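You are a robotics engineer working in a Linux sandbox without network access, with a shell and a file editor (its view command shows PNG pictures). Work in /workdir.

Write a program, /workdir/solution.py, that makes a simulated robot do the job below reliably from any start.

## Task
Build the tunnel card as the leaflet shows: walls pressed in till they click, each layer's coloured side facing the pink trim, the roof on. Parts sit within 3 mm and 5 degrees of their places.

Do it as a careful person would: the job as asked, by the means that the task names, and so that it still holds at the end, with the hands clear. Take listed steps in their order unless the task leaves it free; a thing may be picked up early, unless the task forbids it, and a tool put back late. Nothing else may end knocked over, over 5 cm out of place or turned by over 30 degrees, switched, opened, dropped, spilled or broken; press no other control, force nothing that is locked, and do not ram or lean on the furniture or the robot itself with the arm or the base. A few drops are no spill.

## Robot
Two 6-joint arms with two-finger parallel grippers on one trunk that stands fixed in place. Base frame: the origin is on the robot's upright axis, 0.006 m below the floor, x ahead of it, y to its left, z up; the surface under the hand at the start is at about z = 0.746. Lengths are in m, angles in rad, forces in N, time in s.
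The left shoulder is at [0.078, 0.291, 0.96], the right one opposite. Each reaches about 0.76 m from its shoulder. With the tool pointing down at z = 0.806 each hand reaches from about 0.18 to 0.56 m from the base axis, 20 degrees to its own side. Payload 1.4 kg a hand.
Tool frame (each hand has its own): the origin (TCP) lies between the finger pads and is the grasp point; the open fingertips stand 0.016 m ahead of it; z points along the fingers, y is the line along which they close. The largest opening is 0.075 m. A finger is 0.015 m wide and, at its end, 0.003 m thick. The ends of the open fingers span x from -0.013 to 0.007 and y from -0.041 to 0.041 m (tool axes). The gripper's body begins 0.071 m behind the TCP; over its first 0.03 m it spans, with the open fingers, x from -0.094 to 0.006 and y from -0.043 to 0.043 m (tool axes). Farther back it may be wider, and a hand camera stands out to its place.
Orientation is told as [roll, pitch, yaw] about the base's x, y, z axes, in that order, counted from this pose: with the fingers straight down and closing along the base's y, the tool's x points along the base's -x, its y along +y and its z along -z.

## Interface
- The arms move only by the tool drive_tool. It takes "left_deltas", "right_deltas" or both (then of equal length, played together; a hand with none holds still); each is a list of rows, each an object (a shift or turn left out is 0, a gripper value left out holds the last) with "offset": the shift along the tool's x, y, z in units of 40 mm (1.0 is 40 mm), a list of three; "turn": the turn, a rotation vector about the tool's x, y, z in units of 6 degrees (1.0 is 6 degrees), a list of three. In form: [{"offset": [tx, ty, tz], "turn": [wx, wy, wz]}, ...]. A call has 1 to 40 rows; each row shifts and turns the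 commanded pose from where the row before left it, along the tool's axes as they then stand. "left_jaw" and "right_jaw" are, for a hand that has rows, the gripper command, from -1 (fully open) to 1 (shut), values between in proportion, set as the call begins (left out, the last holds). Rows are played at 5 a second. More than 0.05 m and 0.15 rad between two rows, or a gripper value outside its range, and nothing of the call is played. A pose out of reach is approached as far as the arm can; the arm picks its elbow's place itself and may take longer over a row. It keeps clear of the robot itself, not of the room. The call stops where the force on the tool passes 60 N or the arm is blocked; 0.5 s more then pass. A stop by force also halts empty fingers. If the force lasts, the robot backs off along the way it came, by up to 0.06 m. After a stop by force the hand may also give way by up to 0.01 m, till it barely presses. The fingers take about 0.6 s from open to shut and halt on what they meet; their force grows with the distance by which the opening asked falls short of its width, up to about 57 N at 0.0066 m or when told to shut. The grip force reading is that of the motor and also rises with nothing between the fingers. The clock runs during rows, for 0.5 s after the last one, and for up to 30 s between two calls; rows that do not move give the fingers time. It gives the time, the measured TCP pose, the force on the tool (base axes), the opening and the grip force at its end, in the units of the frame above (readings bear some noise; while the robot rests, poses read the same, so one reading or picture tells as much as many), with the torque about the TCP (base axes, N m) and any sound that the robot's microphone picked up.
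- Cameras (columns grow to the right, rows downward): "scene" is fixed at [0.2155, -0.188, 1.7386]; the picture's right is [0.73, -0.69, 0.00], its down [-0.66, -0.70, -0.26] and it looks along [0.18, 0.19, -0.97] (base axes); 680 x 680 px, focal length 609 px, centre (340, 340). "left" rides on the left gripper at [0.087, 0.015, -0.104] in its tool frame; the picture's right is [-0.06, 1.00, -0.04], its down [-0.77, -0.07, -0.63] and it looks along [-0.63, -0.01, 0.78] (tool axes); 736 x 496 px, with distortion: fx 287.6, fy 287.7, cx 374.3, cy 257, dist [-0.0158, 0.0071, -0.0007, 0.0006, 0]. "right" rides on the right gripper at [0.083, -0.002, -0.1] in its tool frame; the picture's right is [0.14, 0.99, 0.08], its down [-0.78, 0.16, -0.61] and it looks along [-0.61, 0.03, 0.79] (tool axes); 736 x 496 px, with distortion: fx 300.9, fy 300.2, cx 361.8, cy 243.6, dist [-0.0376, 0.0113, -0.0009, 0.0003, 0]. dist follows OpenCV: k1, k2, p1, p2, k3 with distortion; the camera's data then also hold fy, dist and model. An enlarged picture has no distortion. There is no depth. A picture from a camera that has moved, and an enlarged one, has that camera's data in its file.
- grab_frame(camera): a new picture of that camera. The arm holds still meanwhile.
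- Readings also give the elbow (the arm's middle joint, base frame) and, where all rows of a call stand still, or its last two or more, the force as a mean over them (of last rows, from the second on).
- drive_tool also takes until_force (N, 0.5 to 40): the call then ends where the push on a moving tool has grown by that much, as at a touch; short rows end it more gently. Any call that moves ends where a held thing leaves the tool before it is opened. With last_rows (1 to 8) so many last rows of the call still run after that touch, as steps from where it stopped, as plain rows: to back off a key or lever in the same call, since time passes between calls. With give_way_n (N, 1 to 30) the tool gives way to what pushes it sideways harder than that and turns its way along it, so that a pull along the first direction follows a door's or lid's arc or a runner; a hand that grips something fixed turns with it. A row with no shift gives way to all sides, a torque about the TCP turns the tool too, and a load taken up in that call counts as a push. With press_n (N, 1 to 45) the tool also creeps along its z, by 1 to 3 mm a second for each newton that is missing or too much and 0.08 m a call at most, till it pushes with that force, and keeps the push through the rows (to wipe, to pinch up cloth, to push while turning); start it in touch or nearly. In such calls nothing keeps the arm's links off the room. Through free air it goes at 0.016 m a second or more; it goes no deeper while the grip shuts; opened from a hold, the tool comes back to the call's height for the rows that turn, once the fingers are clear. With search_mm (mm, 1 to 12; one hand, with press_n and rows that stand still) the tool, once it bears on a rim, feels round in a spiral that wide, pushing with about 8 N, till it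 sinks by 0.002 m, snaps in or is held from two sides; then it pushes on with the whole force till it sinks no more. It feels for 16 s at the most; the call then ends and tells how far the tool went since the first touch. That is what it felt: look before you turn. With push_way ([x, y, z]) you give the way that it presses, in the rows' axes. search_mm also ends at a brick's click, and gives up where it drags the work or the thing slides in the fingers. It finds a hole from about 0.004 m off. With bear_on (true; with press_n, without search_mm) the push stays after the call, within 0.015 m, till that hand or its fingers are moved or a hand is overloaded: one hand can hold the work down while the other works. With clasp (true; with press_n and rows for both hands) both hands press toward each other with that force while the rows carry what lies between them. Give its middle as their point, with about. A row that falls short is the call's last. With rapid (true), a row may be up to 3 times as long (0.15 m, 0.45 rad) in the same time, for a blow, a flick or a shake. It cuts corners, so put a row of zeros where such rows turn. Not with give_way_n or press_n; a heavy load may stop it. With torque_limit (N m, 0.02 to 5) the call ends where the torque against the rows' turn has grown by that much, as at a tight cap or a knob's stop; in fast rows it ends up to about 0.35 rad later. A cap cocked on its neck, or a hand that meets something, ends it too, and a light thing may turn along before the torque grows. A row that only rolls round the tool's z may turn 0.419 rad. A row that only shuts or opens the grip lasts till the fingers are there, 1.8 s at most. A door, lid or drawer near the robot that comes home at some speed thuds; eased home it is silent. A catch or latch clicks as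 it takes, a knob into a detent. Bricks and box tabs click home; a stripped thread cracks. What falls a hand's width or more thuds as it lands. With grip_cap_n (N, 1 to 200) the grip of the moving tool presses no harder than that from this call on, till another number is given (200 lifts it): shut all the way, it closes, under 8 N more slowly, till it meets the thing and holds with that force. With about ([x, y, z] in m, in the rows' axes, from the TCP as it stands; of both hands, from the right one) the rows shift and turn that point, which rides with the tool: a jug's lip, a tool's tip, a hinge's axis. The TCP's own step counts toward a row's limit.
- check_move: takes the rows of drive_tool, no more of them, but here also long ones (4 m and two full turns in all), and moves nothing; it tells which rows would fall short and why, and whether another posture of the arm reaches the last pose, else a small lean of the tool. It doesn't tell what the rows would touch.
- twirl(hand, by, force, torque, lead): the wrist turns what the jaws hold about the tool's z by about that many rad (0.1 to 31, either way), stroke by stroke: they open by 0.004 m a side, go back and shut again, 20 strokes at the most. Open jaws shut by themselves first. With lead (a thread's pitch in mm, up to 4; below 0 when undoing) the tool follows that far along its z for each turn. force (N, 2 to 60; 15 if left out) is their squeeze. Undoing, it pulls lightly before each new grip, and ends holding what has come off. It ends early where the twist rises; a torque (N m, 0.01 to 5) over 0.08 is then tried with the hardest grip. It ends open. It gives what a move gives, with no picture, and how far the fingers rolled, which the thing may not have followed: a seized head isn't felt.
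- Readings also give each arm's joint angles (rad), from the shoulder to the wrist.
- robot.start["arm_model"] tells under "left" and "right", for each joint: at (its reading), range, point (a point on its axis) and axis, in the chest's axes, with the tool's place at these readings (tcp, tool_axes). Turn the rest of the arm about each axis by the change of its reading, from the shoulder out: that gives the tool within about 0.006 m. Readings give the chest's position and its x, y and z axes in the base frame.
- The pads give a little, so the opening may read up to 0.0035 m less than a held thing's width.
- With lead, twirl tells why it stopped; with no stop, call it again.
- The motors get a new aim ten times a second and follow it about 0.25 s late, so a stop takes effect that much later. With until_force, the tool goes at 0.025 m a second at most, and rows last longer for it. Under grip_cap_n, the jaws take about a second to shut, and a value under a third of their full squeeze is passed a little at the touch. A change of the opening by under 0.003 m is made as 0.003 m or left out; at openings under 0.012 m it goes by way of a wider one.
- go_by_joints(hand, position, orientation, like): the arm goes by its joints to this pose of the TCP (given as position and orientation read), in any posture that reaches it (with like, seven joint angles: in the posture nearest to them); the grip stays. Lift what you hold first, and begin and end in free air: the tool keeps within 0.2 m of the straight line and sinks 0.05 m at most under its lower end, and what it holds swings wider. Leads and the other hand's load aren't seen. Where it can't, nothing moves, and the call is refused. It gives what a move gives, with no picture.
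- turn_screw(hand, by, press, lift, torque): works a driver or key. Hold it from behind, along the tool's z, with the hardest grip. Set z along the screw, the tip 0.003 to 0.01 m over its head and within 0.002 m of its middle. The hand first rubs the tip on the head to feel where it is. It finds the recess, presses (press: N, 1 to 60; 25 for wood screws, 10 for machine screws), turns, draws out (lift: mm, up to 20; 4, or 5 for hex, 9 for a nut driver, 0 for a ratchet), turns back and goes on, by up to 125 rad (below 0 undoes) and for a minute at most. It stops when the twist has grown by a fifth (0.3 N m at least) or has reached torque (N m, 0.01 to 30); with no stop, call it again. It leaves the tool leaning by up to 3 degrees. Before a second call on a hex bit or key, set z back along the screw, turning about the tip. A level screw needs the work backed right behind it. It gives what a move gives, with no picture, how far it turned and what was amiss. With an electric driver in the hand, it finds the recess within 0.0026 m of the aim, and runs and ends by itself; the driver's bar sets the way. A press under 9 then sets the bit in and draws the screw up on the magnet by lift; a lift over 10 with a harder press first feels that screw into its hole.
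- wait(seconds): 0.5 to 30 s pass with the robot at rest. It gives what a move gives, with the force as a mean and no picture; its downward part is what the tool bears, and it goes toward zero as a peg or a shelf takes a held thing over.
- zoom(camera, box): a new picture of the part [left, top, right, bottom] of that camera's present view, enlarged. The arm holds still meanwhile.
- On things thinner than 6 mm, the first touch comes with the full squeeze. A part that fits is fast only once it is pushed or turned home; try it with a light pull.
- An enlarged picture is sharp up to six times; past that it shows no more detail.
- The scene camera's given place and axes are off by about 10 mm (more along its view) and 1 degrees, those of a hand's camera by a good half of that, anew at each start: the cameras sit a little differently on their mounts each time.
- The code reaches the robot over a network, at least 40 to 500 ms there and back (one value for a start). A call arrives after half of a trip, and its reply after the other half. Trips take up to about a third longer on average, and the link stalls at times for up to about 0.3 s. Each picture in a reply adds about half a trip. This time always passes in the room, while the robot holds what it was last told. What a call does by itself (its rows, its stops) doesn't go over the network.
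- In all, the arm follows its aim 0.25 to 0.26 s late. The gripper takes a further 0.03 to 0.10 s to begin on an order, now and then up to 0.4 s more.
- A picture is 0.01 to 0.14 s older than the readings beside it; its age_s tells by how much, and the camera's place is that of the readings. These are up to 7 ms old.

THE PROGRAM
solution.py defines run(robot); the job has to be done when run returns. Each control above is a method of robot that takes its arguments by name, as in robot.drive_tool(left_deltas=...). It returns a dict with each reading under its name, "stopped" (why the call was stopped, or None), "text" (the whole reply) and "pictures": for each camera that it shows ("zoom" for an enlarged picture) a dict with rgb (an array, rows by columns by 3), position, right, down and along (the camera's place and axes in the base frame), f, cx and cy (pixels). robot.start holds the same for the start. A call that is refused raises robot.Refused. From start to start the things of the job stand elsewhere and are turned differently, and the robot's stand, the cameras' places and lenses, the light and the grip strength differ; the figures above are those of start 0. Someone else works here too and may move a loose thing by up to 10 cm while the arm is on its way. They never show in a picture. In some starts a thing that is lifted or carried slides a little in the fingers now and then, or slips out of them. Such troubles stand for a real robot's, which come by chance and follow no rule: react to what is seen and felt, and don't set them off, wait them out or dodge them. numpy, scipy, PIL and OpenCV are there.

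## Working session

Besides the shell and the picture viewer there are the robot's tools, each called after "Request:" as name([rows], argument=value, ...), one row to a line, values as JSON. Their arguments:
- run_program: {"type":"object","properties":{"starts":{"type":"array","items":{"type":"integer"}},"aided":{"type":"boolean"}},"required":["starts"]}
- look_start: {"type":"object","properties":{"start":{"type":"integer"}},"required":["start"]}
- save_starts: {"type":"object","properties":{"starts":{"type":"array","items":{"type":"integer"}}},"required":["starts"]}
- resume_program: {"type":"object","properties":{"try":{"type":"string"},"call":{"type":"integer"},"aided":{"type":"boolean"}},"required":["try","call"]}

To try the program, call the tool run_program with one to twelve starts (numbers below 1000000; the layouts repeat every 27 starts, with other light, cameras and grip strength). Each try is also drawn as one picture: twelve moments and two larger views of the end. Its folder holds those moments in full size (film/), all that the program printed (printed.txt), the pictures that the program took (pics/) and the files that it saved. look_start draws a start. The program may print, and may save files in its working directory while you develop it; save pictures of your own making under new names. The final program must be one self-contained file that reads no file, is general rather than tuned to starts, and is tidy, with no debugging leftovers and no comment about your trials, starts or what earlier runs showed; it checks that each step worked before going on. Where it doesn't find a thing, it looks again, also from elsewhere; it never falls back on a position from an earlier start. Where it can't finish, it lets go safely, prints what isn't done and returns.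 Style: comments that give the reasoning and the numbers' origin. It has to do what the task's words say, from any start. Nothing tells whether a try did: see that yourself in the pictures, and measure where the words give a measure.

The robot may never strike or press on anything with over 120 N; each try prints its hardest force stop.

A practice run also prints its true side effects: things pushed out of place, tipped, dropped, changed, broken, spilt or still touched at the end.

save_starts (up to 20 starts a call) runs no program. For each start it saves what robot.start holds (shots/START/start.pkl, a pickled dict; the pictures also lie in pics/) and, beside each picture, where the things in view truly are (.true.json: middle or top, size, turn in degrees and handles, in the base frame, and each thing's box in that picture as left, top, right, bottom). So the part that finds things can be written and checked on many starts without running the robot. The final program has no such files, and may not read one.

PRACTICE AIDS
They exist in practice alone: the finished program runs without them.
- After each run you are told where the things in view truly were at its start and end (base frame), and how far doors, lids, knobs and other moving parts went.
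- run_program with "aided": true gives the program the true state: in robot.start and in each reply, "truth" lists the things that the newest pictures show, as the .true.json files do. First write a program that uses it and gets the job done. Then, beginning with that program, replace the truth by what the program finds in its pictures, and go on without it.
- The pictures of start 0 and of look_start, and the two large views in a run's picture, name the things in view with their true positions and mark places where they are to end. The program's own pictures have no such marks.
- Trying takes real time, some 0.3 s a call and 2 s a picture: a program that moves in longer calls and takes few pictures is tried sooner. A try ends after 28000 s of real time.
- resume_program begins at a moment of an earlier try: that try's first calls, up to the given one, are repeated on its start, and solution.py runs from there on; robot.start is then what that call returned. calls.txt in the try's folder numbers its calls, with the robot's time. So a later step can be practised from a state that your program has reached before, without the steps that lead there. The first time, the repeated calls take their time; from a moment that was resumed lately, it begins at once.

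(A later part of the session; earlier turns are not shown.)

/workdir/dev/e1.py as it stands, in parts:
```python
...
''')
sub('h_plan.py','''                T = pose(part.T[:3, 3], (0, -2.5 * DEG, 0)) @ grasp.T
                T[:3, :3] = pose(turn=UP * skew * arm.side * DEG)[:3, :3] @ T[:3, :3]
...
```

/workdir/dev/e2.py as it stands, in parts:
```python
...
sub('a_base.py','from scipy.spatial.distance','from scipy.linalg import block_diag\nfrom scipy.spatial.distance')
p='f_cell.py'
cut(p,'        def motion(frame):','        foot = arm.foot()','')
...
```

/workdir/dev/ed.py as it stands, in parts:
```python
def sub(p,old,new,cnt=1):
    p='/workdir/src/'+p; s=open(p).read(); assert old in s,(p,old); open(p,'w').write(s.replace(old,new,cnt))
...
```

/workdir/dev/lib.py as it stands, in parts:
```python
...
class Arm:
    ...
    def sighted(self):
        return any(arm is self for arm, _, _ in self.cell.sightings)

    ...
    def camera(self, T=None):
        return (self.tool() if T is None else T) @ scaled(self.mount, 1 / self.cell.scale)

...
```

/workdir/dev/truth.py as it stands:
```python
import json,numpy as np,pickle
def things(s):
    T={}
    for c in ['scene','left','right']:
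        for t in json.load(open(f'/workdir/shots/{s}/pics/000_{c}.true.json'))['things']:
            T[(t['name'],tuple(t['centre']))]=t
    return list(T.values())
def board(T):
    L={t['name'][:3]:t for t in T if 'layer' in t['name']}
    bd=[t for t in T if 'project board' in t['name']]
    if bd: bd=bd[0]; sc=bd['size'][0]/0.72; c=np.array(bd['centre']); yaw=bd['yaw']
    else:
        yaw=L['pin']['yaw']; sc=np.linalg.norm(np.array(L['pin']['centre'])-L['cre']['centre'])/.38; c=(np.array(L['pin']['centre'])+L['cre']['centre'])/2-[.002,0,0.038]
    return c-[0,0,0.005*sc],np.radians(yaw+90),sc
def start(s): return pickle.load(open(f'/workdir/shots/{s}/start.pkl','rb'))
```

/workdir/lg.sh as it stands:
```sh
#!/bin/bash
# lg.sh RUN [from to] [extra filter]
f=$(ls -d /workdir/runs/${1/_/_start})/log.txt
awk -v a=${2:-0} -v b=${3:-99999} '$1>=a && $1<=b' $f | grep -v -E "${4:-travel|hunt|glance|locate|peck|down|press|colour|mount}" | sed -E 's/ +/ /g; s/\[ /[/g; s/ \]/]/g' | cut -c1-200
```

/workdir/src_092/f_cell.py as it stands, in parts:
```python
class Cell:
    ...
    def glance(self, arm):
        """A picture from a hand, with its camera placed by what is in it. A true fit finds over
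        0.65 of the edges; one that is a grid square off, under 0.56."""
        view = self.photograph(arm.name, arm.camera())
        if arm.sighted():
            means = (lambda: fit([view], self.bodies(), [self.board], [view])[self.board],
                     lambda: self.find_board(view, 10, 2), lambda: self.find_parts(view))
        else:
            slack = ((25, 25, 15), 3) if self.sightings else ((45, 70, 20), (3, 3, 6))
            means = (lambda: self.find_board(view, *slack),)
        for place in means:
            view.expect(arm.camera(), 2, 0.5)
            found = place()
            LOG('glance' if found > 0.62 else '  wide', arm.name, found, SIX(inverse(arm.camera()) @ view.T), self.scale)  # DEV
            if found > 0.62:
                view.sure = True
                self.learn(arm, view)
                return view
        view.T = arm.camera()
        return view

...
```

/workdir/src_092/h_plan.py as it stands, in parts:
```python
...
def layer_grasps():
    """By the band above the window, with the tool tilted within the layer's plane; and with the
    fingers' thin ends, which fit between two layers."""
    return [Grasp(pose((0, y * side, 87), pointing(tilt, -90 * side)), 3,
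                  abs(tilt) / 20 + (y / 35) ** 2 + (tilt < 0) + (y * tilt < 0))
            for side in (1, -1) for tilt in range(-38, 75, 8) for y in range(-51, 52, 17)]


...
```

```bash
cd /workdir; cat src/d_vision.py
```

```text
# ---------------------------------------------------------------------------------------------
# Seeing. The parts' edges are laid over the pictures and the poses of parts and cameras are
# adjusted till they agree. The board is the reference, so no reading of the arms enters.
# ---------------------------------------------------------------------------------------------

WIDE, NARROW = (9, 6, 4, 2.5, 1.5), (4, 2.5, 1.5)       # how far (px) edges are sought, in turn


def best(results):
    return max(results, key=lambda result: result[0])


def rigid(y, z):
    """Lists, for each way in which a body bends, how far (mm) it takes a point along x."""
    return []


class Body:
    """Something with a pose on the board, and with what is expected of that pose."""

    def __init__(self, T, shape=None, name=""):
        self.shape, self.name = shape, name
        self.expect(T, 5, 3)

    def expect(self, T, mm, degrees, pivot=np.eye(4), bends=rigid):
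        """Start from T, which may be off by so much along and about the body's own axes, or
        those of a pivot on it. The slack's columns are these six steps and the likely bends."""
        self.T = self.expected = T
        self.bends, self.bend = bends, np.zeros(len(bends(0, 0)))
        sizes = np.r_[np.broadcast_to(mm, 3), np.broadcast_to(degrees, 3) * DEG]
        self.slack = block_diag(motion(pivot, np.zeros(3)) * sizes, np.eye(len(self.bend)))

    def bending(self, points):
        return np.reshape(self.bends(*points.T[1:]), (len(self.bend), len(points))).T

    def bent(self, points):
        return points + np.outer(self.bending(points) @ self.bend, (1, 0, 0))


class View(Body):
    """A picture, freed of its distortion, and its camera's pose (x right, y down, z ahead)."""

    def __init__(self, T, data):
        super().__init__(T)
        rgb, self.f = data["rgb"], np.array([data["f"], data.get("fy", data["f"])])
        self.centre = np.array([data["cx"], data["cy"]]) - 0.5      # counted from pixel middles
        self.size = np.array(rgb.shape[1::-1])
        self.usable = np.zeros(rgb.shape[:2], np.uint8)
        self.usable[4:-4, 4:-4] = 1
        if data.get("dist") is not None:
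            K = np.diag([*self.f, 1.0])
            K[:2, 2] = self.centre
            u, v = cv2.initUndistortRectifyMap(K, np.array(data["dist"], float), None, K,
                                               tuple(self.size), cv2.CV_32F)
            rgb = cv2.remap(rgb, u, v, cv2.INTER_CUBIC, borderMode=cv2.BORDER_REPLICATE)
            self.usable &= cv2.remap(self.usable, u, v, cv2.INTER_NEAREST)
        self.rgb = cv2.GaussianBlur(rgb.astype(np.float32), (0, 0), 0.6)
        self.edge_maps, self.sure = {}, False       # sure: the board has been made out in it
        self.src = data.get("src")  # DEV

    def project(self, p):
        return p[..., :2] / np.maximum(p[..., 2:], 5) * self.f + self.centre

    def pixel(self, uv):
        """Row and column; what lies outside falls on the rim, which is never usable."""
        uv = np.clip(uv + 0.5, 0, self.size - 1).astype(np.intp)
        return uv[..., 1], uv[..., 0]

    def cover(self, centres, radii):
        """Leave out where these balls are seen: the robot is in the way there."""
        centres = carry(inverse(self.T), centres)
        ahead = centres[:, 2] > radii + 15
        centres, radii = centres[ahead], radii[ahead]
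        sizes = self.f[0] * (radii + 2) * np.linalg.norm(centres, axis=1) / centres[:, 2] ** 2
        for (u, v), size in zip(self.project(centres), sizes):
            cv2.circle(self.usable, (int(u), int(v)), int(size), 0, -1)

    def edge_map(self, blur):
        """For eight directions, how near each pixel is to a clear edge across that direction."""
        if blur not in self.edge_maps:
            smooth = cv2.GaussianBlur(self.rgb, (0, 0), 0.8)
            gx, gy = (cv2.Sobel(smooth, cv2.CV_32F, *d, scale=1 / 8) for d in ((1, 0), (0, 1)))
            a, b = (gx * gx - gy * gy).sum(2), (2 * gx * gy).sum(2)
            power = np.hypot(a, b)
            layers = []
            for angle in np.arange(8) * np.pi / 4:
                along = np.maximum((a * np.cos(angle) + b * np.sin(angle)) / (power + 60), 0)
                near = cv2.dilate(np.float32(along ** 2 * self.usable), np.ones((blur | 1,) * 2))
                layers.append(cv2.GaussianBlur(near, (0, 0), blur / 2))
            layers = np.stack(layers, 2)
            self.edge_maps[blur] = (layers - 0.5 * layers.mean(2, keepdims=True)) \
                * self.usable[..., None]
        return self.edge_maps[blur]


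def hidden(points, eye, bodies):
    """Which points (board axes) have one of the bodies between them and the eye."""
    ray = unit(eye - points)
    result = np.zeros(len(points), bool)
    for body in bodies:
        p = carry(inverse(body.T), points)[:, None]
        d = 1 / (ray @ body.T[:3, :3] + 1e-9)[:, None]
        a = (body.shape.boxes[:, :3] + 0.05 - p) * d
        b = (body.shape.boxes[:, 3:] - 0.05 - p) * d
        enter, leave = np.minimum(a, b).max(2), np.maximum(a, b).min(2)
        short = enter < np.linalg.norm(eye - points, axis=1)[:, None]
        result |= ((enter < leave) & (leave > 0) & short).any(1)
    return result


def edge_points(body, view, bodies, gap=7):
    """Points every few pixels on the body's visible edges: place in the body's axes, the
    edge's normal in the picture, and the edge's number."""
    e = body.shape.edges
    M = inverse(view.T) @ body.T
    eye = inverse(M)[:3, 3]
    run = e[:, 3:6] - e[:, :3]
    length = np.linalg.norm(run, axis=1)
    # Points are laid densely in space and then thinned to even gaps in the picture.
    count = np.ceil(length / np.clip(length / 40, 0.6, 2.5)).astype(int)
    which = np.repeat(np.arange(len(e)), count)
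    first = np.cumsum(count) - count
    dp = (run / count[:, None])[which]
    p = e[which, :3] + dp * (np.arange(len(which)) - first[which] + 0.5)[:, None]
    pc = carry(M, p)
    uv = view.project(pc)
    duv = view.project(carry(M, p + dp / 2)) - view.project(carry(M, p - dp / 2))
    pixels = np.minimum(np.linalg.norm(duv, axis=1), 50)
    gone = np.cumsum(pixels)
    gone -= (gone - pixels)[first][which]
    left = gone[first + count - 1][which] - gone
    gaps = gap * (1 + 1.5 * e[which, 12:].any(1))
    keep = np.floor((gone - left) / 2 / gaps) > np.floor(((gone - left) / 2 - pixels) / gaps)
    keep &= (np.minimum(gone - pixels / 2, left + pixels / 2) > 1.5) & (pc[:, 2] > 20)
    keep &= view.usable[view.pixel(uv)] > 0
    p, uv, normal, which = p[keep], uv[keep], unit(duv[keep, ::-1] * [1, -1]), which[keep]
    sight = unit(eye - p)
    keep = np.maximum((sight * e[which, 6:9]).sum(1), (sight * e[which, 9:12]).sum(1)) > 0.03
    apart = view.project(carry(M, p + e[which, 13:] * [1, 0, 0])) - uv
    keep &= (e[which, 13] == 0) | (np.abs((apart * normal).sum(1)) > 2)
    keep[keep] = ~hidden(carry(body.T, p[keep]), view.T[:3, 3], bodies)
    return p[keep], normal[keep], which[keep]


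def find_edges(view, uv, normal, line, reach):
    """How far along its normal the picture's edge lies from each point, and how clear it is."""
    s = np.arange(-reach - 4, reach + 4.1, 0.5)
    along = normal[:, ::-1] * [-1, 1]
    profile = 0
    for side in (-1.3, 0, 1.3):
        at = uv + along * side * (1 + line[:, None])
        at = np.float32(at[:, None] + normal[:, None] * s[:, None])
        profile += cv2.remap(view.rgb, at[..., 0], at[..., 1], cv2.INTER_CUBIC,
                             borderMode=cv2.BORDER_REPLICATE) / 3
    # An edge is a step in colour; a grid line is brighter than both its sides.
    step = np.linalg.norm(profile[:, 6:-2] - profile[:, 2:-6], axis=2) / 2
    grey = profile.mean(2)
    ridge = 2 * (grey[:, 4:-4] - (grey[:, :-8] + grey[:, 8:]) / 2)
    ridge = np.where(np.abs(grey[:, :-8] - grey[:, 8:]) < 20, ridge, 0)
    strength, s = np.where(line[:, None] > 0, ridge, step), s[5:-5]
    before, here, after = strength[:, :-2], strength[:, 1:-1], strength[:, 2:]
    clear = np.maximum(here, 0) ** 2 / (here ** 2 + 8 ** 2)
    merit = (here >= before) * (here > after) * clear * np.maximum(here, 0) ** 0.3
    peak = np.arange(len(uv)), (merit * np.exp(-(s / reach) ** 2)).argmax(1)
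    before, here, after = before[peak], here[peak], after[peak]
    shift = s[peak[1]] + 0.25 * (after - before) / np.maximum(2 * here - before - after, 1e-3)
    return shift, clear[peak] * (merit[peak] > 0)


def slopes(body, view, points):
    """Where these points lie in the picture, and how far (px) a step of the body or of the
    camera moves them across their edges."""
    p, normal = body.bent(points[0]), points[1]
    M = inverse(view.T) @ body.T
    pc = carry(M, p)
    g = normal * view.f / pc[:, 2:]
    g = np.c_[g, -(g * pc[:, :2]).sum(1) / pc[:, 2]]
    gb = g @ M[:3, :3]
    return (view.project(pc), np.c_[gb, np.cross(p, gb), gb[:, :1] * body.bending(p)],
            -np.c_[g, np.cross(pc, g)])


def importance(by_body, slack):
    """Weights for edge points, larger for the few that alone fix some direction of the pose."""
    J = by_body @ slack
    leverage = (J @ np.linalg.inv(J.T @ J + 100 * np.eye(len(slack))) * J).sum(1)
    return 0.5 + 0.5 * leverage * len(J) / (leverage.sum() + 1e-9)


def fit(views, bodies, matched, free, reaches=(6, 4, 2.5, 1.5)):
    """Adjust the poses of the free bodies and views till the edges of the matched bodies lie
    on those in the pictures. Gives, for each matched body, the share of its edges found."""
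    ends = np.cumsum([len(b.slack) for b in free])
    slot = {b: slice(end - len(b.slack), end) for b, end in zip(free, ends)}
    hold = block_diag(*(np.linalg.inv(b.slack @ b.slack.T) for b in free))
    for reach in reaches:
        groups = [(b, v, edge_points(b, v, bodies)) for b in matched for v in views]
        groups = [group for group in groups if len(group[2][0])]
        if not groups:
            return dict.fromkeys([*matched, "all"], 0.0)
        for _ in range(2):
            columns, own = [], {b: [b.slack[:0]] for b in matched}
            for body, view, points in groups:
                uv, by_body, by_view = slopes(body, view, points)
                line = body.shape.edges[points[2], 12]
                rows = np.zeros((len(uv), len(hold)))
                for thing, change in ((body, by_body), (view, by_view)):
                    if thing in slot:
                        rows[:, slot[thing]] = change
                columns.append((rows, np.where(line, -1, matched.index(body)),
                                *find_edges(view, uv, points[1], line, reach)))
                own[body].append(by_body[line == 0])
            J, owner, shift, clear = map(np.concatenate, zip(*columns))
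            back = np.concatenate([np.r_[step_between(b.T, b.expected), -b.bend] for b in free])
            step = np.zeros(len(hold))
            # Far-off matches lose their say. Neighbouring points err alike, so each one is
            # counted as good to a pixel only.
            for width in np.array([1, 0.7, 0.5, 0.4, 0.4]) * reach:
                weight = clear / (1 + ((shift - J @ step) / width) ** 2) ** 2
                step = np.linalg.solve(J.T @ (J * weight[:, None]) + hold,
                                       J.T @ (weight * shift) + hold @ back)
            for body in free:
                body.T = stepped(body.T, step[slot[body]][:6])
                body.bend = body.bend + step[slot[body]][6:]
    found = (np.abs(shift - J @ step) < 1) & (clear > 0.3)
    shares = {"all": found[owner >= 0].sum() / ((owner >= 0).sum() + 20)}
    for i, body in enumerate(matched):
        weight = importance(np.vstack(own[body]), body.slack)
        shares[body] = weight @ found[owner == i] / (weight.sum() + 5)
    return shares


def colours(view):
    """Hue (degrees) and saturation (0 to 1) of each pixel."""
    hsv = cv2.cvtColor(cv2.GaussianBlur(view.rgb, (0, 0), 1) + 4, cv2.COLOR_RGB2HSV)
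    return hsv[..., 0], hsv[..., 1]


def place_by_colour(view, bodies, mm, degrees, random):
    """A first rough pose of a camera that may be far off: try many poses of the board, keep
    those that lay its blue top and pink trim best on these colours, and narrow in on them."""
    hue, saturation = colours(view)
    blue = (np.abs(hue - 224) < 24) * np.clip((saturation - 0.17) / 0.1, 0, 1)
    pink = (np.abs((hue + 20) % 360 - 180) > 155) * np.clip((saturation - 0.25) / 0.15, 0, 1)
    maps = np.float32(np.dstack([2 * blue - 1, 2 * pink - 1]) * view.usable[..., None])
    x, y = (g.ravel() for g in np.meshgrid(np.arange(-175, 176, 17.5), np.arange(-385, 386, 17.5)))
    on_board = (np.abs(x) < 150) & (np.abs(y) < 360)
    on_base = (np.abs(x - 2) < 42) & (np.abs(y) < 78)
    tops = np.r_[bodies[0].shape.boxes, bodies[1].shape.boxes]
    tops = np.c_[(tops[:, :2] + tops[:, 3:5]) / 2, tops[:, 5]]
    trim = [(-31, y, 12) for y in range(-63, 64, 7)]
    points = np.r_[np.c_[x, y, 12 * on_base], tops, trim]
    # The base, the holders and the trim are small but they alone fix the board's long axis.
    weight = np.r_[np.where(on_base, -3, 2 * on_board - 1), [-2] * len(tops), [3] * len(trim)]
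    channel = np.r_[[0] * (len(x) + len(tops)), [1] * len(trim)]
    start, mean = inverse(view.T), np.zeros(6)
    spread = np.diag(np.r_[np.broadcast_to(mm, 3), np.broadcast_to(degrees, 3) * DEG] ** 2)
    for blur in (9, 7, 5, 4, 3, 3, 2, 2, 2, 1.5, 1.5, 1.5):
        seen = ~hidden(points, view.T[:3, 3], bodies)
        steps = random.multivariate_normal(mean, spread, 3000 if blur > 6 else 700)
        turns = start[:3, :3] @ Rotation.from_rotvec(steps[:, 3:]).as_matrix()
        p = points[seen] @ turns.transpose(0, 2, 1) + carry(start, steps[:, :3])[:, None]
        value = cv2.GaussianBlur(maps, (0, 0), blur)[(*view.pixel(view.project(p)),
                                                      channel[seen])]
        good = steps[np.argsort(value @ weight[seen])[-40:]]
        spread = 1.5 * np.cov(good.T) + 0.2 * np.outer(good.mean(0) - mean, good.mean(0) - mean)
        mean = good.mean(0)
        view.T = inverse(stepped(start, mean))


def edge_scores(body, views, bodies, poses, blur, bends=np.zeros((1, 0)), most=140):
    """How well the body's edges, as now visible, would lie on edges at each of these poses."""
    total, count = np.zeros(len(poses)), 20
    for view in views:
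        points = edge_points(body, view, bodies, gap=4)
        weight = np.cumsum(importance(slopes(body, view, points)[1], body.slack))
        chosen = np.searchsorted(weight, np.arange(0, len(weight) - 0.5, max(len(weight) / most, 1)))
        p, normal = points[0][chosen], points[1][chosen]
        way = np.rint(np.arctan2(normal[:, 1], normal[:, 0]) / np.pi * 8).astype(int) % 8
        M = np.float32(inverse(view.T) @ poses)
        at = np.float32(p) @ M[:, :3, :3].transpose(0, 2, 1) + M[:, None, :3, 3]
        if bends.size:
            at += np.float32(bends @ body.bending(p).T)[..., None] * M[:, None, :3, 0]
        total += view.edge_map(blur)[(*view.pixel(view.project(at)), way)].sum(1)
        count += len(p)
    return total / count


def search(body, views, bodies, random, blurs=(8, 6, 4, 3, 2, 2)):
    """Move the body to where its edges fit best within its slack: for errors too large for fit."""
    mean, spread = np.zeros(len(body.slack)), body.slack @ body.slack.T
    body.T = body.expected
    for blur in blurs:
        steps = random.multivariate_normal(mean, spread, 1500)
        poses = np.tile(np.eye(4), (len(steps), 1, 1))
        poses[:, :3, :3] = Rotation.from_rotvec(steps[:, 3:6]).as_matrix()
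        poses[:, :3, 3] = steps[:, :3]
        score = edge_scores(body, views, bodies, body.expected @ poses, blur, steps[:, 6:])
        score -= 0.002 * (np.linalg.solve(body.slack, steps.T) ** 2).sum(0)
        good = steps[np.argsort(score)[-40:]]
        mean, spread = good.mean(0), 1.7 * np.cov(good.T)
        body.T, body.bend = stepped(body.expected, good[-1, :6]), good[-1, 6:]


def locate(body, views, bodies, random, enough=0.8, searches=2):
    """Fit a body where it is expected; if that leaves edges unexplained, search round it for a
    clearly better fit."""
    results = [(fit(views, bodies, [body], [body], NARROW)[body], body.T, body.bend)]
    for blurs in [(3, 2, 2)] + [(6, 4, 3, 2, 2)] * (searches - 1):
        if best(results)[0] < enough:
            search(body, views, bodies, random, blurs)
            found = fit(views, bodies, [body], [body], NARROW)[body]
            results.append((found - 0.01, body.T, body.bend))
    found, body.T, body.bend = best(results)
    LOG('  locate', body.name, np.array([r[0] for r in results]), SIX(body.T), SIX(inverse(body.expected) @ body.T))  # DEV
    return found


def hunt(body, views, bodies, starts, shifts):
    """Look for a body at each of these poses, moved by each of these shifts."""
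    leads, results = [], []
    for T in starts:
        body.expect(T, 3, 3)
        poses = np.tile(T, (len(shifts), 1, 1))
        poses[:, :3, 3] += shifts
        score = edge_scores(body, views, bodies, poses, 3)
        leads.append((score.max(), poses[score.argmax()]))
    for score, T in sorted(leads, key=lambda lead: -lead[0])[:5]:
        body.expect(T, 3, 3)
        results.append((fit(views, bodies, [body], [body], NARROW)[body], body.T))
        LOG('  hunt', body.name, score, results[-1][0], SIX(body.T))  # DEV
    found, body.T = best(results)
    return found


def all_round(poses, radius, degrees):
    """Starts and shifts for a hunt on level ground round these poses."""
    marks, fine = np.arange(-(radius // 50), radius // 50 + 1) * 50, np.arange(-24, 25, 3.0)
    return ([shifted(turned(T, yaw * DEG * UP), (x, y, 0))
             for T, x, y, yaw in product(poses, marks, marks, range(-degrees, degrees + 1, 6))],
            list(product(fine, fine, [0])))
```

```bash
cd /workdir; cat > dev/jumps.py <<'E'
import glob,re,sys,numpy as np
rows=[]
for f in sorted(glob.glob('/workdir/runs/0[789]*/log.txt')):
    seen={'left':0,'right':0}
    for l in open(f):
        m=re.match(r'(\d+) \d+s glance (\w+) ([\d.]+) \[(.*?)\]',l)
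        if m:
            v=np.array(m[4].split(),float); seen[m[2]]+=1
            rows.append((np.linalg.norm(v[:3]),np.linalg.norm(v[3:]),f.split('/')[-2],m[1],m[2],seen[m[2]],m[3]))
print(len(rows))
for lo,hi in ((2,2),(3,5),(6,9999)):
    r=sorted([x for x in rows if lo<=x[5]<=hi],reverse=True)
    print(lo,hi,len(r),np.percentile([x[0] for x in r],[50,90,99,99.9]).round(1))
    for x in r[:22 if lo==6 else 4]: print('  %.1f %.1f'%x[:2],*x[2:])
E
python3 dev/jumps.py; grep -h " plan .* layer" runs/09[2]*/log.txt | sed -E 's/.*\|t(-?[0-9]+).*/\1/' | sort -n | uniq -c
```

```text
3164
2 2 107 [2.3 4.6 9.2 9.3]
  9.4 0.6 070_start124 8 left 2 0.841
  9.2 0.5 074_start124 8 left 2 0.852
  9.1 0.4 081_start151 8 left 2 0.83
  8.0 0.4 081_start153 8 left 2 0.956
3 5 314 [1.2 2.3 5.2 9.1]
  9.2 1.2 074_start124 10 left 3 0.871
  8.9 1.2 070_start124 10 left 3 0.86
  8.5 1.4 081_start151 10 left 3 0.88
  5.2 0.3 083_start153 191 left 3 0.943
6 9999 2635 [ 0.9  2.2  7.5 27.4]
  123.2 1.4 092_start178 216 left 23 0.631
  52.4 5.1 081_start155 407 left 27 0.881
  30.1 3.6 081_start144 437 right 28 0.893
  25.9 3.6 092_start171 476 right 29 0.851
  16.8 3.6 081_start151 195 right 15 0.785
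  16.1 3.7 070_start124 192 right 14 0.821
  15.2 3.8 074_start124 190 right 15 0.813
  14.9 3.7 092_start178 193 right 15 0.836
  13.3 4.3 092_start180 191 right 15 0.85
  11.6 1.8 074_start143 178 left 16 0.831
  11.3 4.3 081_start153 199 right 15 0.813
  11.3 0.8 081_start149 175 left 16 0.824
  11.1 0.9 085_start108 169 left 16 0.873
  10.6 0.9 074_start135 160 left 15 0.851
  10.3 1.3 081_start151 184 left 16 0.874
  10.0 0.8 070_start108 152 left 13 0.821
  9.6 4.9 081_start146 428 right 28 0.812
  9.4 2.7 092_start128 515 right 29 0.79
  8.6 0.8 074_start124 179 left 17 0.883
  8.5 0.7 081_start146 417 left 28 0.825
  8.2 0.8 092_start172 261 right 19 0.905
  8.1 0.6 092_start172 604 right 35 0.892
      1 2
      3 18
      2 22
      6 26
      1 30
      9 34
      3 38
     13 42
      5 50
      9 58
      6 66
      1 74
```

```bash
cd /workdir; ./lg.sh 081_155 380 412 'hunt|locate|peck' ; echo; ./lg.sh 081_144 410 440 'hunt|locate|peck'; echo; ./lg.sh 092_171 450 480 'hunt|locate|peck'
```

```text
382 553s glance left 0.918 [0.41 1.15 0.16 -0.06 -0.05 0.01] 0.986
383 553s glance right 0.904 [0.28 -0.29 0.12 -0.04 0. -0.04] 0.985
385 553s scan [0.99 0.94 0.5 0.51 0.47 0.4 0.36 0.32 0.33 0.31 0.3 0.41 0.44]
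385 553s PLACED cream layer 0.948 [-0.06 0.61 0.09 -0.07 0.02 -0.06] base [-0.78 -0.17 -0.35] bow -0.572
385 553s plan roof 18.286 right (-13 62 18|t40 to-0)
385 553s travel left 24 0 [-204.69 373.84 240.16]
386 564s travel right 24 0 [-53.5 -315. 81.]
388 567s glance right 0.913 [-0.23 -0.78 0.1 -0.25 0.14 0.16] 0.986
391 573s closed 32.9 [0.64 -0.48 0.54 0.07 0.04 -0.08]
392 574s draw [7.36 -0.32 0.19 0.11 -0.94 0.2] [9.7, -1.9, 1.7] 32.9
393 576s draw [19.54 0.54 0.71 0.16 -1.09 1.] [-9.8, 1.6, 1.1] 32.9
394 577s draw [24.84 0.21 0.24 0.1 -1.5 1.29] [9.7, -1.2, 2.6] 32.9
395 579s draw [32.36 -0.21 0.38 0.1 -1.8 1.8] [10.8, 0.4, 2.2] 32.9
396 580s draw [33.31 0.66 0.39 0.16 -1.58 1.58] [4.1, 1.4, 0.8] 32.9
397 582s draw [33.84 0.18 0.61 0.17 -1.41 1.58] [4.4, 1.9, 1.9] 32.9
398 583s draw [34.46 -0.2 0.52 0.17 -1.18 1.58] [9.1, 0.8, 1.5] 32.9
399 584s draw [35.16 -0.26 0.54 0.11 -1.01 1.4] [5.0, 3.1, 1.2] 32.9
400 586s draw [50.61 -3.92 0.1 0.64 2.19 -2.2] [1.3, -0.1, -3.3] 32.9
403 591s travel left 24 0 [-208.27 357.91 240.15]
404 592s travel right 24 0 [-195.94 -249.99 241.11]
405 595s travel left 24 0 [-154.07 151.57 274.86]
407 597s glance left 0.881 [46.12 16.8 18.38 0.3 -4.14 2.99] 0.985
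407 597s travel left 24 0 [-79.28 194.85 250.07]
409 601s glance left 0.853 [-1.31 0.44 -0.83 -0.08 -0.12 -0.01] 0.968
409 601s travel left 24 0 [-54.56 164.78 193.41]
411 604s glance left 0.952 [-1.42 1.44 -1.44 0.24 -0.04 -0.08] 0.963
411 604s travel left 24 0 [-113.79 233.15 198.69]

413 640s closed 32.2 [0.17 0.54 1.48 0.15 0.23 0.19]
414 642s draw [2.43 0.21 1.35 0.19 -1.77 0.07] [9.9, -0.1, 0.6] 32.2
415 644s draw [10.26 0.27 1.57 0.12 -2.36 0.7] [9.3, 1.1, -1.8] 32.2
416 645s draw [18.54 1.03 1.38 0.23 -2.44 1.1] [9.1, 0.8, -2.5] 32.2
417 647s draw [26.65 -0.06 1.2 -0. -2.01 1.67] [8.7, 3.0, -4.3] 32.2
418 648s draw [34.99 0.69 0.92 -0.01 -1.06 1.9] [8.3, 1.6, -3.5] 32.2
419 650s draw [39.06 0.96 0.92 -0.01 -0.38 1.68] [6.0, 2.3, -5.8] 32.2
422 656s travel left 24 0 [-197.1 295.61 243.59]
423 657s travel right 24 0 [-238.89 -324.72 243.86]
424 660s travel left 24 0 [-137.72 146.19 274.73]
426 662s glance left 0.853 [7.12 0.02 -1. -0.13 -0.3 0.44] 0.969
426 662s travel left 24 0 [-63.47 198.45 248.01]
428 665s glance left 0.896 [2.07 -0.17 -4.51 0.03 -0.44 -0.45] 0.963
428 665s travel left 24 0 [-46.23 152.51 197.49]
430 669s glance left 0.94 [0.75 -0.74 -1.35 0.16 0.36 0.2] 0.967
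430 669s travel left 24 0 [-99.22 242.24 200.12]
432 674s glance left 0.902 [-0.24 0.42 0.17 -0.05 -0.54 0.05] 0.962
432 674s travel left 24 0 [-19.76 257.58 200.7]
434 677s glance left 0.937 [-0.3 0.38 0.67 -0.08 0.29 0.01] 0.965
434 677s travel left 24 0 [-189.94 307.7 241.77]
435 681s travel right 24 0 [-142.42 -136.59 263.3]
437 683s glance right 0.893 [19.76 -9.21 -20.75 -3.06 -1.78 0.59] 0.967
437 683s travel right 24 0 [-67.93 -187.76 235.31]
439 687s glance right 0.914 [0.43 -0.68 1.17 -0.09 -0.09 -0.13] 0.967
439 687s travel right 24 0 [-55.4 -146.54 186.46]

451 574s closed 32.2 [0.29 0.45 0.01 -0.14 -0.02 0.07]
452 575s draw [1.99 -0.76 -0.26 0.2 -1.6 0.22] [11.4, 0.0, 4.5] [-0.11, 0.66, 0.13]
453 576s draw [9.51 0.43 -0.27 0.13 -1.79 0.73] [7.9, -1.2, 3.5] [-0.06, 0.57, 0.16]
454 577s draw [17.22 1.56 0.19 0.34 -1.7 1.19] [-1.9, -1.4, 3.4] [0.23, 0.12, 0.27]
455 578s draw [22.59 2.66 -0.29 0.21 -1.83 1.71] [10.7, -0.5, 4.6] [0.1, 0.24, 0.31]
456 579s draw [27.89 3.13 0.19 0.2 -1.79 2.22] [9.9, -0.2, 6.9] [0.06, 0.18, 0.46]
457 581s draw [33.79 2.58 0.18 0.07 -1.58 2.91] [-2.2, -0.1, 4.5] [-0.1, -0.98, 0.55]
458 582s draw [34.42 4.55 0.19 0.11 -1.07 2.8] [-0.7, -1.4, 5.8] [0.21, -0.95, 0.59]
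461 587s travel left 24 0 [-197.61 296.71 243.07]
462 588s travel right 24 0 [-244.68 -322.62 244.49]
463 591s travel left 24 0 [-143.15 151.01 266.21]
465 593s glance left 0.848 [2.44 -0.21 -1.2 -0.1 -0.17 0.22] 0.969
465 593s travel left 24 0 [-71.99 199.92 240.77]
467 596s glance left 0.926 [1.43 -0.92 -4.32 -0.02 -0.35 -0.42] 0.962
467 596s travel left 24 0 [-47.03 158.99 188.3]
469 599s glance left 0.943 [1.43 -1.95 -0.36 -0.03 0.11 0.25] 0.974
469 599s travel left 24 0 [-105.97 241.35 191.11]
471 603s glance left 0.902 [-0.42 0.45 -0.48 -0.01 -0.11 -0.07] 0.964
471 603s travel left 24 0 [-23.86 263.75 192.23]
473 606s glance left 0.923 [-0.19 0.16 0.46 -0.06 0.09 0.13] 0.967
473 606s travel left 24 0 [-195.12 306.62 243.7]
474 608s travel right 24 0 [-147.54 -134.62 271.77]
476 610s glance right 0.851 [15.47 -11.24 -17.45 -3.22 -1.51 0.61] 0.968
476 610s travel right 24 0 [-82.15 -183.41 246.86]
478 613s glance right 0.879 [1.36 -0. 1. 0.03 0.09 -0.09] 0.968
478 613s travel right 24 0 [-61.08 -149.67 194.21]
480 616s glance right 0.93 [0.18 -0.43 -1.04 -0.01 -0.1 -0.22] 0.968
480 616s travel right 24 0 [-97.26 -227.08 197.44]
```

```bash
cd /workdir; grep " plan .* layer.*t74" runs/0[6-9]*/log.txt | cut -c1-140; cat dev/ed.py; cat dev/fake.py; awk 'length>100' final_084.py | wc -l
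```

```text
runs/092_start178/log.txt:202 322s plan purple layer 11.105 left (0 -17 87|t74 to-90)
def sub(p,old,new,cnt=1):
    p='/workdir/src/'+p; s=open(p).read(); assert old in s,(p,old); open(p,'w').write(s.replace(old,new,cnt))
def cut(p,a,b,new):
    p='/workdir/src/'+p; s=open(p).read(); i=s.index(a); j=s.index(b,i+1) if b else len(s); open(p,'w').write(s[:i]+new+s[j:])
# offline planning test with a kinematic robot and perfect knowledge
import sys; sys.path.insert(0,'/workdir/dev')
from snap import *
from lib import *
import truth
class Fake:
    class Refused(Exception): pass
    def __init__(s,st):
        s.start=st; s.st={k:v for k,v in st.items() if k!='pictures'}; s.n=0; s.rows=0
    def drive_tool(s,**k):
        s.n+=1
        for h in ('left','right'):
            if h+'_deltas' not in k: continue
            T=pose(np.array(s.st[h+'_position'])*1000,Rotation.from_euler('xyz',s.st[h+'_orientation']).as_matrix()@TOOL_DOWN)
            for r in k[h+'_deltas']:
                o,w=np.array(r.get('offset',(0,0,0)))*40,np.array(r.get('turn',(0,0,0)))*6*DEG; s.rows+=1
                assert np.linalg.norm(o)<50 and np.linalg.norm(w)<.15,(o,w)
                T=stepped(T,np.r_[o,w])
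            s.st[h+'_position']=T[:3,3]/1000; s.st[h+'_orientation']=Rotation.from_matrix(T[:3,:3]@TOOL_DOWN).as_euler('xyz')
            if h+'_jaw' in k: s.st[h+'_opening']=(1-k[h+'_jaw'])*.0375 or s.width/1000
        return dict(s.st,stopped=None,text='heard: snap')
def make(n,dx=0,dy=0):
    st=truth.start(n); T=truth.things(n); c,yaw,sc=truth.board(T); rb=Fake(st); cell=Cell(rb); cell.scale=sc; cell.stand=inverse(pose(c*1000+(dx,dy,0),UP*yaw))
    cell.glance=lambda a,**k:type("V",(),dict(sure=True)); cell.calibrate_mount=lambda a:True
    def hunt(part,*a):
        for t in T:
            p=carry(inverse(pose(c*1000,UP*yaw)),np.array(t['centre'])*1000)/sc
            if part.kind in t['name'] and 'tunnel' in t['name']+'tunnel'*('grooved' in t['name']) and p[1]*part.T[1,3]>0:
                part.T=pose((p[0],p[1],part.T[2,3]),UP*((t['yaw']*DEG-yaw+np.pi)%np.pi-np.pi/2))
        return 1
    lib.hunt=hunt; return rb,cell
import collections
lib.still_there=lambda *a:True; lib.watch=lambda *a:1; lib.face_colour=lambda c,l,v:np.array(lib.LAYERS[[2,4,1,0,3][lib.LAYER_STANDS.index(tuple(l.T[:2,3]))]][2]); lib.close_ups=lambda *a:0; lib.find_at_seat=lambda c,p:(setattr(p,"T",c.seat(p)),1)[1]; lib.measure_tunnel=lambda *a:collections.defaultdict(lambda:1); lib.SNAP=lambda *a:None
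_take=lib.take
def take(cell,part,arm,grasp,*a): cell.robot.width=grasp.width*cell.scale; return _take(cell,part,arm,grasp,*a)
lib.take=take
_ho=lib.hand_over
def ho(cell,giver,place,grasp): cell.robot.width=grasp.width*cell.scale; return _ho(cell,giver,place,grasp)
lib.hand_over=ho
_dn=lib.draw_nearer
def dn(cell,arm): cell.robot.width=31; return _dn(cell,arm)
lib.draw_nearer=dn
if __name__=='__main__':
    for n in map(int,sys.argv[1:]):
        out=[]
        def LOG(*a):
            if a[0]=='TROUBLE': out.append(str(a)); raise ValueError
            if a[0]=='SLID': out.append('s%d'%a[3])
            if a[0]=='plan': out.append('%s %.0f %s%s%s%s'%(a[1][:3],a[2],a[3][0],a[4],'',' H'+a[6] if len(a)>5 else ''))
        lib.LOG=LOG; rb,cell=make(n); t=time.time()
        try: lib.build(cell)
        except Exception as e: out.append('FAIL '+repr(e)+' @'+' '.join(f.name for f in traceback.extract_tb(e.__traceback__)))
        print(n,'%.0fs'%(time.time()-t),rb.n,'; '.join(out).replace('to-90','L').replace('to90','R').replace(' to0','').replace(' to-0','').replace('(0 ','(').replace(' 81|',' ').replace(' 0 86|',' '),flush=True)
18
```

```bash
cd /workdir/dev; cat > e.py <<'E'
from ed import *
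sub('h_plan.py','''    fingers' thin ends, which fit between two layers."""''','''    fingers' thin ends, which fit between two layers. Past 66 degrees of tilt, the hand's own
    camera would look over the tunnel."""''')
sub('h_plan.py','range(-38, 75, 8)','range(-38, 67, 8)')
sub('f_cell.py','''            if found > 0.62:
                view.sure''','''            # An arm that has been sighted errs by 12 mm at most, so a leap needs better evidence.
            leap = arm.sighted() and np.linalg.norm((view.T - arm.camera())[:3, 3]) > 25
            if found > (0.8 if leap else 0.62):
                view.sure''')
E
python3 e.py; cd ..; python3 build.py lib; python3 build.py dev; cd dev; OMP_NUM_THREADS=1 timeout 550 python3 fake.py 16 2>&1 | cut -c1-900; grep -h " plan " ../runs/081_start151/log.txt ../runs/074_start124/log.txt ../runs/092_start178/log.txt
```

```text
The tunnel card is built.
16 13s 306 lef 7 l(-2 t45); rig 4 r(-2 t15); ora 7 r(0 87|t38 L flip); s27; pur 13 r(-51 87|t66 R); s41; tea 5 r(0 87|t50 R); s11; pin 6 r(0 87|t22 L flip); s13; cre 6 l(17 87|t66 L); s7; roo 9 r(-20 13|t16 L flip)
26 45s plan left wall 6.916 left (-2 0 86|t45 to-0)
70 109s plan right wall 4.289 right (-2 0 86|t15 to-0)
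104 163s plan orange layer 7.831 right (0 -17 81|t38 to-90 flip)
204 312s plan purple layer 14.574 left (0 -34 81|t66 to-90)
273 389s plan teal layer 4.873 right (0 0 81|t50 to90)
330 459s plan pink layer 5.937 right (0 0 81|t22 to-90 flip)
386 533s plan cream layer 6.279 left (0 17 81|t58 to-90)
439 598s plan roof 7.889 right (0 0 11|t40 to90)
26 52s plan left wall 6.985 left (-2 0 86|t45 to-0)
58 111s plan right wall 4.285 right (-2 0 86|t15 to-0)
107 191s plan orange layer 8.024 right (0 -17 81|t38 to-90 flip)
199 350s plan purple layer 17.948 left (0 -34 81|t66 to-90)
276 460s plan teal layer 4.989 right (0 0 81|t50 to90)
405 631s plan pink layer 6.124 right (0 0 81|t22 to-90 flip)
483 745s plan cream layer 6.743 left (0 17 81|t58 to-90)
541 831s plan roof 9.088 right (0 -20 13|t16 to-90 flip)
26 45s plan left wall 6.899 left (-2 0 86|t45 to-0)
57 97s plan right wall 4.296 right (-2 0 86|t15 to-0)
91 151s plan orange layer 8.422 right (0 0 87|t38 to-90 flip)
202 322s plan purple layer 11.105 left (0 -17 87|t74 to-90)
```

Request:
run_program(starts=[178,124,151,97], aided=true)

```text
start 178: the program ran to its end; ended at 795 s after 538 calls; force stops 0; side effects: none; picture: runs/093_start178/film.png
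truly, at the start (base frame, m): orange sky layer middle [0.435, -0.304, 0.802], turned -95.0 degrees; purple hill layer middle [0.631, 0.058, 0.794], turned -95.0 degrees; teal tree layer middle [0.459, 0.072, 0.797], turned -95.0 degrees; pink tulip layer middle [0.517, -0.31, 0.8], turned -95.0 degrees; cream window layer middle [0.541, 0.065, 0.802], turned -95.0 degrees; tunnel card roof middle [0.602, -0.372, 0.771], turned 105.0 degrees; white grooved wall middle [0.572, 0.186, 0.809], turned 85.0 degrees; white grooved wall middle [0.463, -0.43, 0.809], turned 85.0 degrees; tunnel card base middle [0.529, -0.123, 0.763], turned -95.0 degrees; blue project board middle [0.527, -0.123, 0.762], turned -95.0 degrees
truly, at the end (base frame, m): orange sky layer middle [0.534, -0.121, 0.813], turned -90.0 degrees; purple hill layer middle [0.524, -0.121, 0.806], turned -90.0 degrees; teal tree layer middle [0.515, -0.121, 0.809], turned -89.0 degrees; pink tulip layer middle [0.504, -0.121, 0.812], turned -90.0 degrees; cream window layer middle [0.495, -0.121, 0.814], turned -90.0 degrees; tunnel card roof middle [0.514, -0.121, 0.865], turned -90.0 degrees; white grooved wall middle [0.514, -0.059, 0.813], turned 90.0 degrees; white grooved wall middle [0.515, -0.184, 0.813], turned 90.0 degrees; tunnel card base middle [0.507, -0.121, 0.763], turned -90.0 degrees; blue project board middle [0.506, -0.12, 0.762], turned -91.0 degrees
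The tunnel card is built.

start 124: the program ran to its end; ended at 627 s after 312 calls; force stops 0; side effects: tunnel floor tipped; tunnel wall0 on the floor; tunnel wall1 on the floor; tunnel sky on the floor; tunnel hill on the floor; picture: runs/093_start124/film.png
truly, at the start (base frame, m): orange sky layer middle [0.435, -0.304, 0.802], turned -95.0 degrees; purple hill layer middle [0.631, 0.058, 0.794], turned -95.0 degrees; teal tree layer middle [0.459, 0.072, 0.797], turned -95.0 degrees; pink tulip layer middle [0.517, -0.31, 0.8], turned -95.0 degrees; cream window layer middle [0.541, 0.065, 0.802], turned -95.0 degrees; tunnel card roof middle [0.602, -0.372, 0.771], turned 105.0 degrees; white grooved wall middle [0.572, 0.187, 0.809], turned 85.0 degrees; white grooved wall middle [0.463, -0.43, 0.809], turned 85.0 degrees; beech feed block middle [0.492, 0.633, 0.776], turned -114.0 degrees
truly, at the end (base frame, m): orange sky layer middle [0.23, -0.233, 0.039], turned 37.0 degrees; purple hill layer middle [0.285, -0.301, 0.019], turned -97.0 degrees; teal tree layer middle [0.426, 0.069, 0.797], turned -92.0 degrees; pink tulip layer middle [0.507, -0.31, 0.8], turned -92.0 degrees; cream window layer middle [0.51, 0.066, 0.802], turned -92.0 degrees; tunnel card roof middle [0.595, -0.367, 0.771], turned 108.0 degrees; white grooved wall middle [0.149, -0.234, 0.059], turned -139.0 degrees; white grooved wall middle [0.242, -0.152, 0.059], turned -139.0 degrees; blue project board middle [0.507, -0.122, 0.762], turned -92.0 degrees
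Setback: the purple layer is not to be seen in the fingers.
Setback: the base is not to be seen.
Setback: the purple layer is not to be seen in the fingers.
Setback: no free way for the left arm.
Setback: no free way for the left arm.
Setback: no free way for the left arm.
Setback: no free way for the left arm.
Setback: no free way for the left arm.
Setback: no free way for the left arm.
Setback: no free way for the left arm.
Not built in: purple layer, teal layer, pink layer, cream layer, roof

start 151: the program ran to its end; ended at 1048 s after 793 calls; force stops 0; side effects: none; picture: runs/093_start151/film.png
truly, at the start (base frame, m): orange sky layer middle [0.435, -0.304, 0.802], turned -95.0 degrees; purple hill layer middle [0.631, 0.058, 0.794], turned -95.0 degrees; teal tree layer middle [0.459, 0.072, 0.797], turned -95.0 degrees; pink tulip layer middle [0.517, -0.31, 0.8], turned -95.0 degrees; cream window layer middle [0.541, 0.065, 0.802], turned -95.0 degrees; tunnel card roof middle [0.602, -0.372, 0.771], turned 105.0 degrees; white grooved wall middle [0.572, 0.186, 0.809], turned 85.0 degrees; white grooved wall middle [0.463, -0.43, 0.809], turned 85.0 degrees; tunnel card base middle [0.529, -0.123, 0.763], turned -95.0 degrees; blue project board middle [0.527, -0.123, 0.762], turned -95.0 degrees
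truly, at the end (base frame, m): orange sky layer middle [0.515, -0.113, 0.813], turned -97.0 degrees; purple hill layer middle [0.591, -0.02, 0.77], turned -73.0 degrees; teal tree layer middle [0.423, 0.067, 0.797], turned -91.0 degrees; pink tulip layer middle [0.505, -0.311, 0.8], turned -91.0 degrees; cream window layer middle [0.507, 0.065, 0.802], turned -91.0 degrees; tunnel card roof middle [0.595, -0.368, 0.771], turned 109.0 degrees; white grooved wall middle [0.503, -0.049, 0.813], turned 83.0 degrees; white grooved wall middle [0.488, -0.172, 0.813], turned 83.0 degrees; tunnel card base middle [0.488, -0.109, 0.763], turned -97.0 degrees; blue project board middle [0.505, -0.123, 0.762], turned -91.0 degrees
Setback: the purple layer is not to be seen in the fingers.
Setback: the purple layer did not go in.
Setback: the left arm was stopped in row 4 (left hand): the arm was blocked; the commanded pose is now the measured one.
Setback: the left arm was stopped in row 5 (left hand): the arm was blocked; the commanded pose is now the measured one.
Setback: the left arm was stopped in row 5 (left hand): the arm was blocked; the commanded pose is now the measured one.
Setback: no free way for the left arm.
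Setback: the left arm was stopped in row 17 (left hand): the arm was blocked; the commanded pose is now the measured one.
Not built in: purple layer, teal layer, pink layer, cream layer, roof

start 97: the program ran to its end; ended at 812 s after 642 calls; force stops 0; side effects: none; picture: runs/093_start97/film.png
truly, at the start (base frame, m): orange sky layer middle [0.435, -0.304, 0.802], turned -95.0 degrees; purple hill layer middle [0.631, 0.058, 0.794], turned -95.0 degrees; teal tree layer middle [0.459, 0.072, 0.797], turned -95.0 degrees; pink tulip layer middle [0.517, -0.31, 0.8], turned -95.0 degrees; cream window layer middle [0.541, 0.065, 0.802], turned -95.0 degrees; tunnel card roof middle [0.602, -0.372, 0.771], turned 105.0 degrees; white grooved wall middle [0.572, 0.186, 0.809], turned 85.0 degrees; white grooved wall middle [0.463, -0.43, 0.809], turned 85.0 degrees; tunnel card base middle [0.529, -0.123, 0.763], turned -95.0 degrees; blue project board middle [0.527, -0.123, 0.762], turned -95.0 degrees
truly, at the end (base frame, m): orange sky layer middle [0.54, -0.125, 0.813], turned -90.0 degrees; purple hill layer middle [0.53, -0.125, 0.806], turned -90.0 degrees; teal tree layer middle [0.52, -0.126, 0.809], turned -90.0 degrees; pink tulip layer middle [0.511, -0.125, 0.812], turned -90.0 degrees; cream window layer middle [0.501, -0.126, 0.814], turned -90.0 degrees; tunnel card roof middle [0.521, -0.125, 0.865], turned -90.0 degrees; white grooved wall middle [0.52, -0.063, 0.813], turned 90.0 degrees; white grooved wall middle [0.52, -0.188, 0.813], turned 90.0 degrees; tunnel card base middle [0.512, -0.125, 0.763], turned -90.0 degrees; blue project board middle [0.509, -0.121, 0.762], turned -91.0 degrees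; beech feed block middle [0.492, 0.633, 0.776], turned -114.0 degrees
The tunnel card is built.
```

```bash
cd /workdir; for s in 178 124 151 97; do grep -h " plan purple" runs/093_start$s/log.txt; done; ./lg.sh 093_124 195 300 'travel|hunt|locate|colour|mount|glance' | cut -c1-190
```

```text
215 338s plan purple layer 15.962 left (0 -17 87|t66 to-90)
201 357s plan purple layer 20.496 left (0 -34 87|t66 to-90)
210 317s plan purple layer 14.908 left (0 -17 87|t66 to-90)
211 312s plan purple layer 16.418 left (0 -17 87|t66 to-90)
201 357s plan purple layer 20.496 left (0 -34 87|t66 to-90)
204 362s wide left 0.252 [1.67 -1.03 -0.51 0.42 0.29 0.02] 0.992
207 372s closed 2.3 [0.42 1.17 -0.18 -0.18 0.05 0.35]
212 382s watch purple layer 0.876 [2.49 3.18 12.91 0.16 -0.33 0.22] slid [0.27 1.44 -2.09 -0.01 0.04 0.02] base [-1.7 0.61 0.61] bend 0.095
216 385s watch purple layer 0.925 [2.9 1.96 8.5 -0.12 -0.33 0.17] slid [-0.17 0.15 -0.08 -0.22 -0.01 0.02] base [-1.9 0.38 0.63] bend 0.339
217 388s peck 4.0 [-0.49 1.4 -0.98 0.2 0.34 0.04] [8.5, -6.1, 1.0]
218 389s peck 2.4 [-0.81 1.29 -2.17 0.21 0.33 0.15] [8.9, -6.3, 0.6]
219 391s peck 0.8 [-0.87 0.89 -2.78 0.2 0.29 0.03] [8.4, -5.4, 0.4]
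220 392s peck -0.8 [-0.32 0.27 -3.31 0.07 0.11 0.16] [-5.5, 2.8, -3.2]
221 393s peck -2.4 [-0.58 0.56 -3.08 0.08 0.15 0.17] [-10.0, 6.2, -1.6]
222 394s peck -4.0 [0.55 0.48 -5.02 0.05 0.06 -0.03] [-10.2, 6.4, -1.9]
223 396s peck -5.6 [0.81 -0.63 -5.92 -0.02 -0.08 -0.06] [7.6, -4.6, 2.6]
224 397s peck -7.2 [1.66 -1.1 -6.62 -0.29 -0.34 -0.] [2.2, -0.2, 1.1]
226 397s by parts [0.72 0.72 0.72 0.72 0.72 0.72 0.72 0.72]
226 397s by parts [0.54 0.54 0.55 0.55 0.55 0.55 0.57 0.57]
226 397s watch purple layer 0.74 [0.05 -0.46 -6.13 -0.25 -0.49 0.8] slid [-5.84 0.03 0.57 -0.03 -0.01 -0.92] base [-3.92 -0.26 -1.45] bend 8.366
226 397s IN purple layer 0
232 419s CAUGHT purple layer 0 [7.7, -2.6, 8.1] 90:1.0,-0.2,1.3 89:1.0,-1.3,3.2 88:1.2,-1.5,4.5
238 425s watch purple layer 0.763 [0.55 -0.05 -5.46 0.68 0.78 0.66] slid [2.85 -0.06 -0.74 0.11 -0.13 -1.73] base [-7.34 1.35 -3.86] bend 0.991
244 438s CAUGHT purple layer 1 [9.5, -5.1, 2.9] 91:0.2,-0.5,-1.6 90:0.4,-1.7,0.5 89:3.2,-2.1,2.6
252 448s by parts [0.65 0.65 0.65 0.65 0.65 0.65 0.66 0.66]
252 448s by parts [0.4 0.4 0.4 0.4 0.41 0.42 0.42 0.43]
252 448s watch purple layer 0.677 [-4.08 5.59 4.28 0.09 0.06 3.87] slid [-5.31 2.25 -2.59 0.21 0.05 1.71] base [-9.92 0.84 -7.17] bend 4.802
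253 465s peck 1.5 [-7.29 4.44 1.54 -0.21 -0.59 1.19] [-0.3, -1.4, -0.9]
254 466s peck 1.5 [-10.29 5.56 -0.98 -0.11 -0.13 0.6] [3.1, -2.9, 0.1]
260 471s by parts [0. 0.67 0.67 0.68 0.7 0.72]
260 471s watch purple layer 0.847 [-5.8 4.94 4.06 0.36 -0.13 4.68] slid [3.92 -2.78 2.53 0.17 -0.19 -1.03] base [-18.04 3.06 -12.13] bend 1.476
261 480s peck 4.1 [-10.98 5.57 -1.22 -0.01 -0.7 1.41] [5.4, -5.0, -0.6]
267 485s watch purple layer 0.883 [-6.88 3.73 0.59 -0.48 0.74 7.42] slid [1.4 -0.87 -0.65 -0.57 0.01 -0.67] base [-29.3 9.85 -19.42] bend 0.642
268 494s peck -1.0 [-15.16 5.43 -2.54 -0.17 -0.18 3.46] [-2.8, -0.1, 1.8]
274 499s by parts [0.67 0.68 0.68 0.68 0.68 0.68 0.68 0.68]
274 499s watch purple layer 0.952 [-11.4 -3.06 -4.71 0.6 0.08 11.63] slid [0.24 1.15 0.39 0.52 0.1 -0.1] base [-42.27 25.13 -30.85] bend 0.667
275 510s peck -6.3 [-18.51 -5.52 -7.74 -0.24 -0.26 8.92] [6.2, -3.9, 2.6]
281 518s by parts [0.49 0.49 0.49 0.5 0.5 0.5 0.5 0.5]
281 518s watch purple layer 0.436 [-6.01 125.7 -6.28 -0.56 -1.22 -3.16] slid [1.19 0.54 7.14 -0.01 -0.03 -2.71] base [-141.91 -58.32 -30.04] bend 1.374
281 518s TROUBLE the purple layer is not to be seen in the fingers
289 545s wide left 0.521 [0.54 -0.12 -0.46 0.19 0.21 0.14] 0.998
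289 545s wide left 0.252 [-60.47 -39.88 -58.12 -12.61 4.26 -6.07] 0.998
289 545s by parts [0.19 0.19 0.2 0.2 0.21 0.22 0.24 0.24]
289 545s wide left 0.243 [-2.34 -2.15 -4.87 -0.35 0.21 0.47] 0.998
289 545s TROUBLE the base is not to be seen
297 569s wide left 0.436 [-0.77 -0.06 0.29 -0.03 -0.31 -0.18] 0.997
297 569s wide left 0.375 [-109.04 21.23 -92.22 -11.59 12.54 -3.16] 0.997
297 569s by parts [0.16 0.16 0.17 0.17 0.18 0.18 0.19 0.19]
297 569s wide left 0.189 [9.79 -2.74 -0.57 0.54 0.52 0.59] 0.997
297 569s watch purple layer 0.568 [-11.92 -57.45 -0.25 -31.25 -3.01 11.43] slid [-14.73 -70.73 -11.74 -31.82 -0.07 -0.84] base [-146.85 -66.61 -40.21] bend 10.622
300 569s by parts [0.16 0.16 0.17 0.18 0.18 0.2 0.2 0.21]
300 569s watch purple layer 0.435 [-1. -98.59 0.14 -41.38 -1.82 14.61] slid [-11.81 -113.17 -10.79 -41.8 1.67 4.04] base [-147.19 -67.03 -39.93] bend 7.503
300 569s TROUBLE the purple layer is not to be seen in the fingers
```

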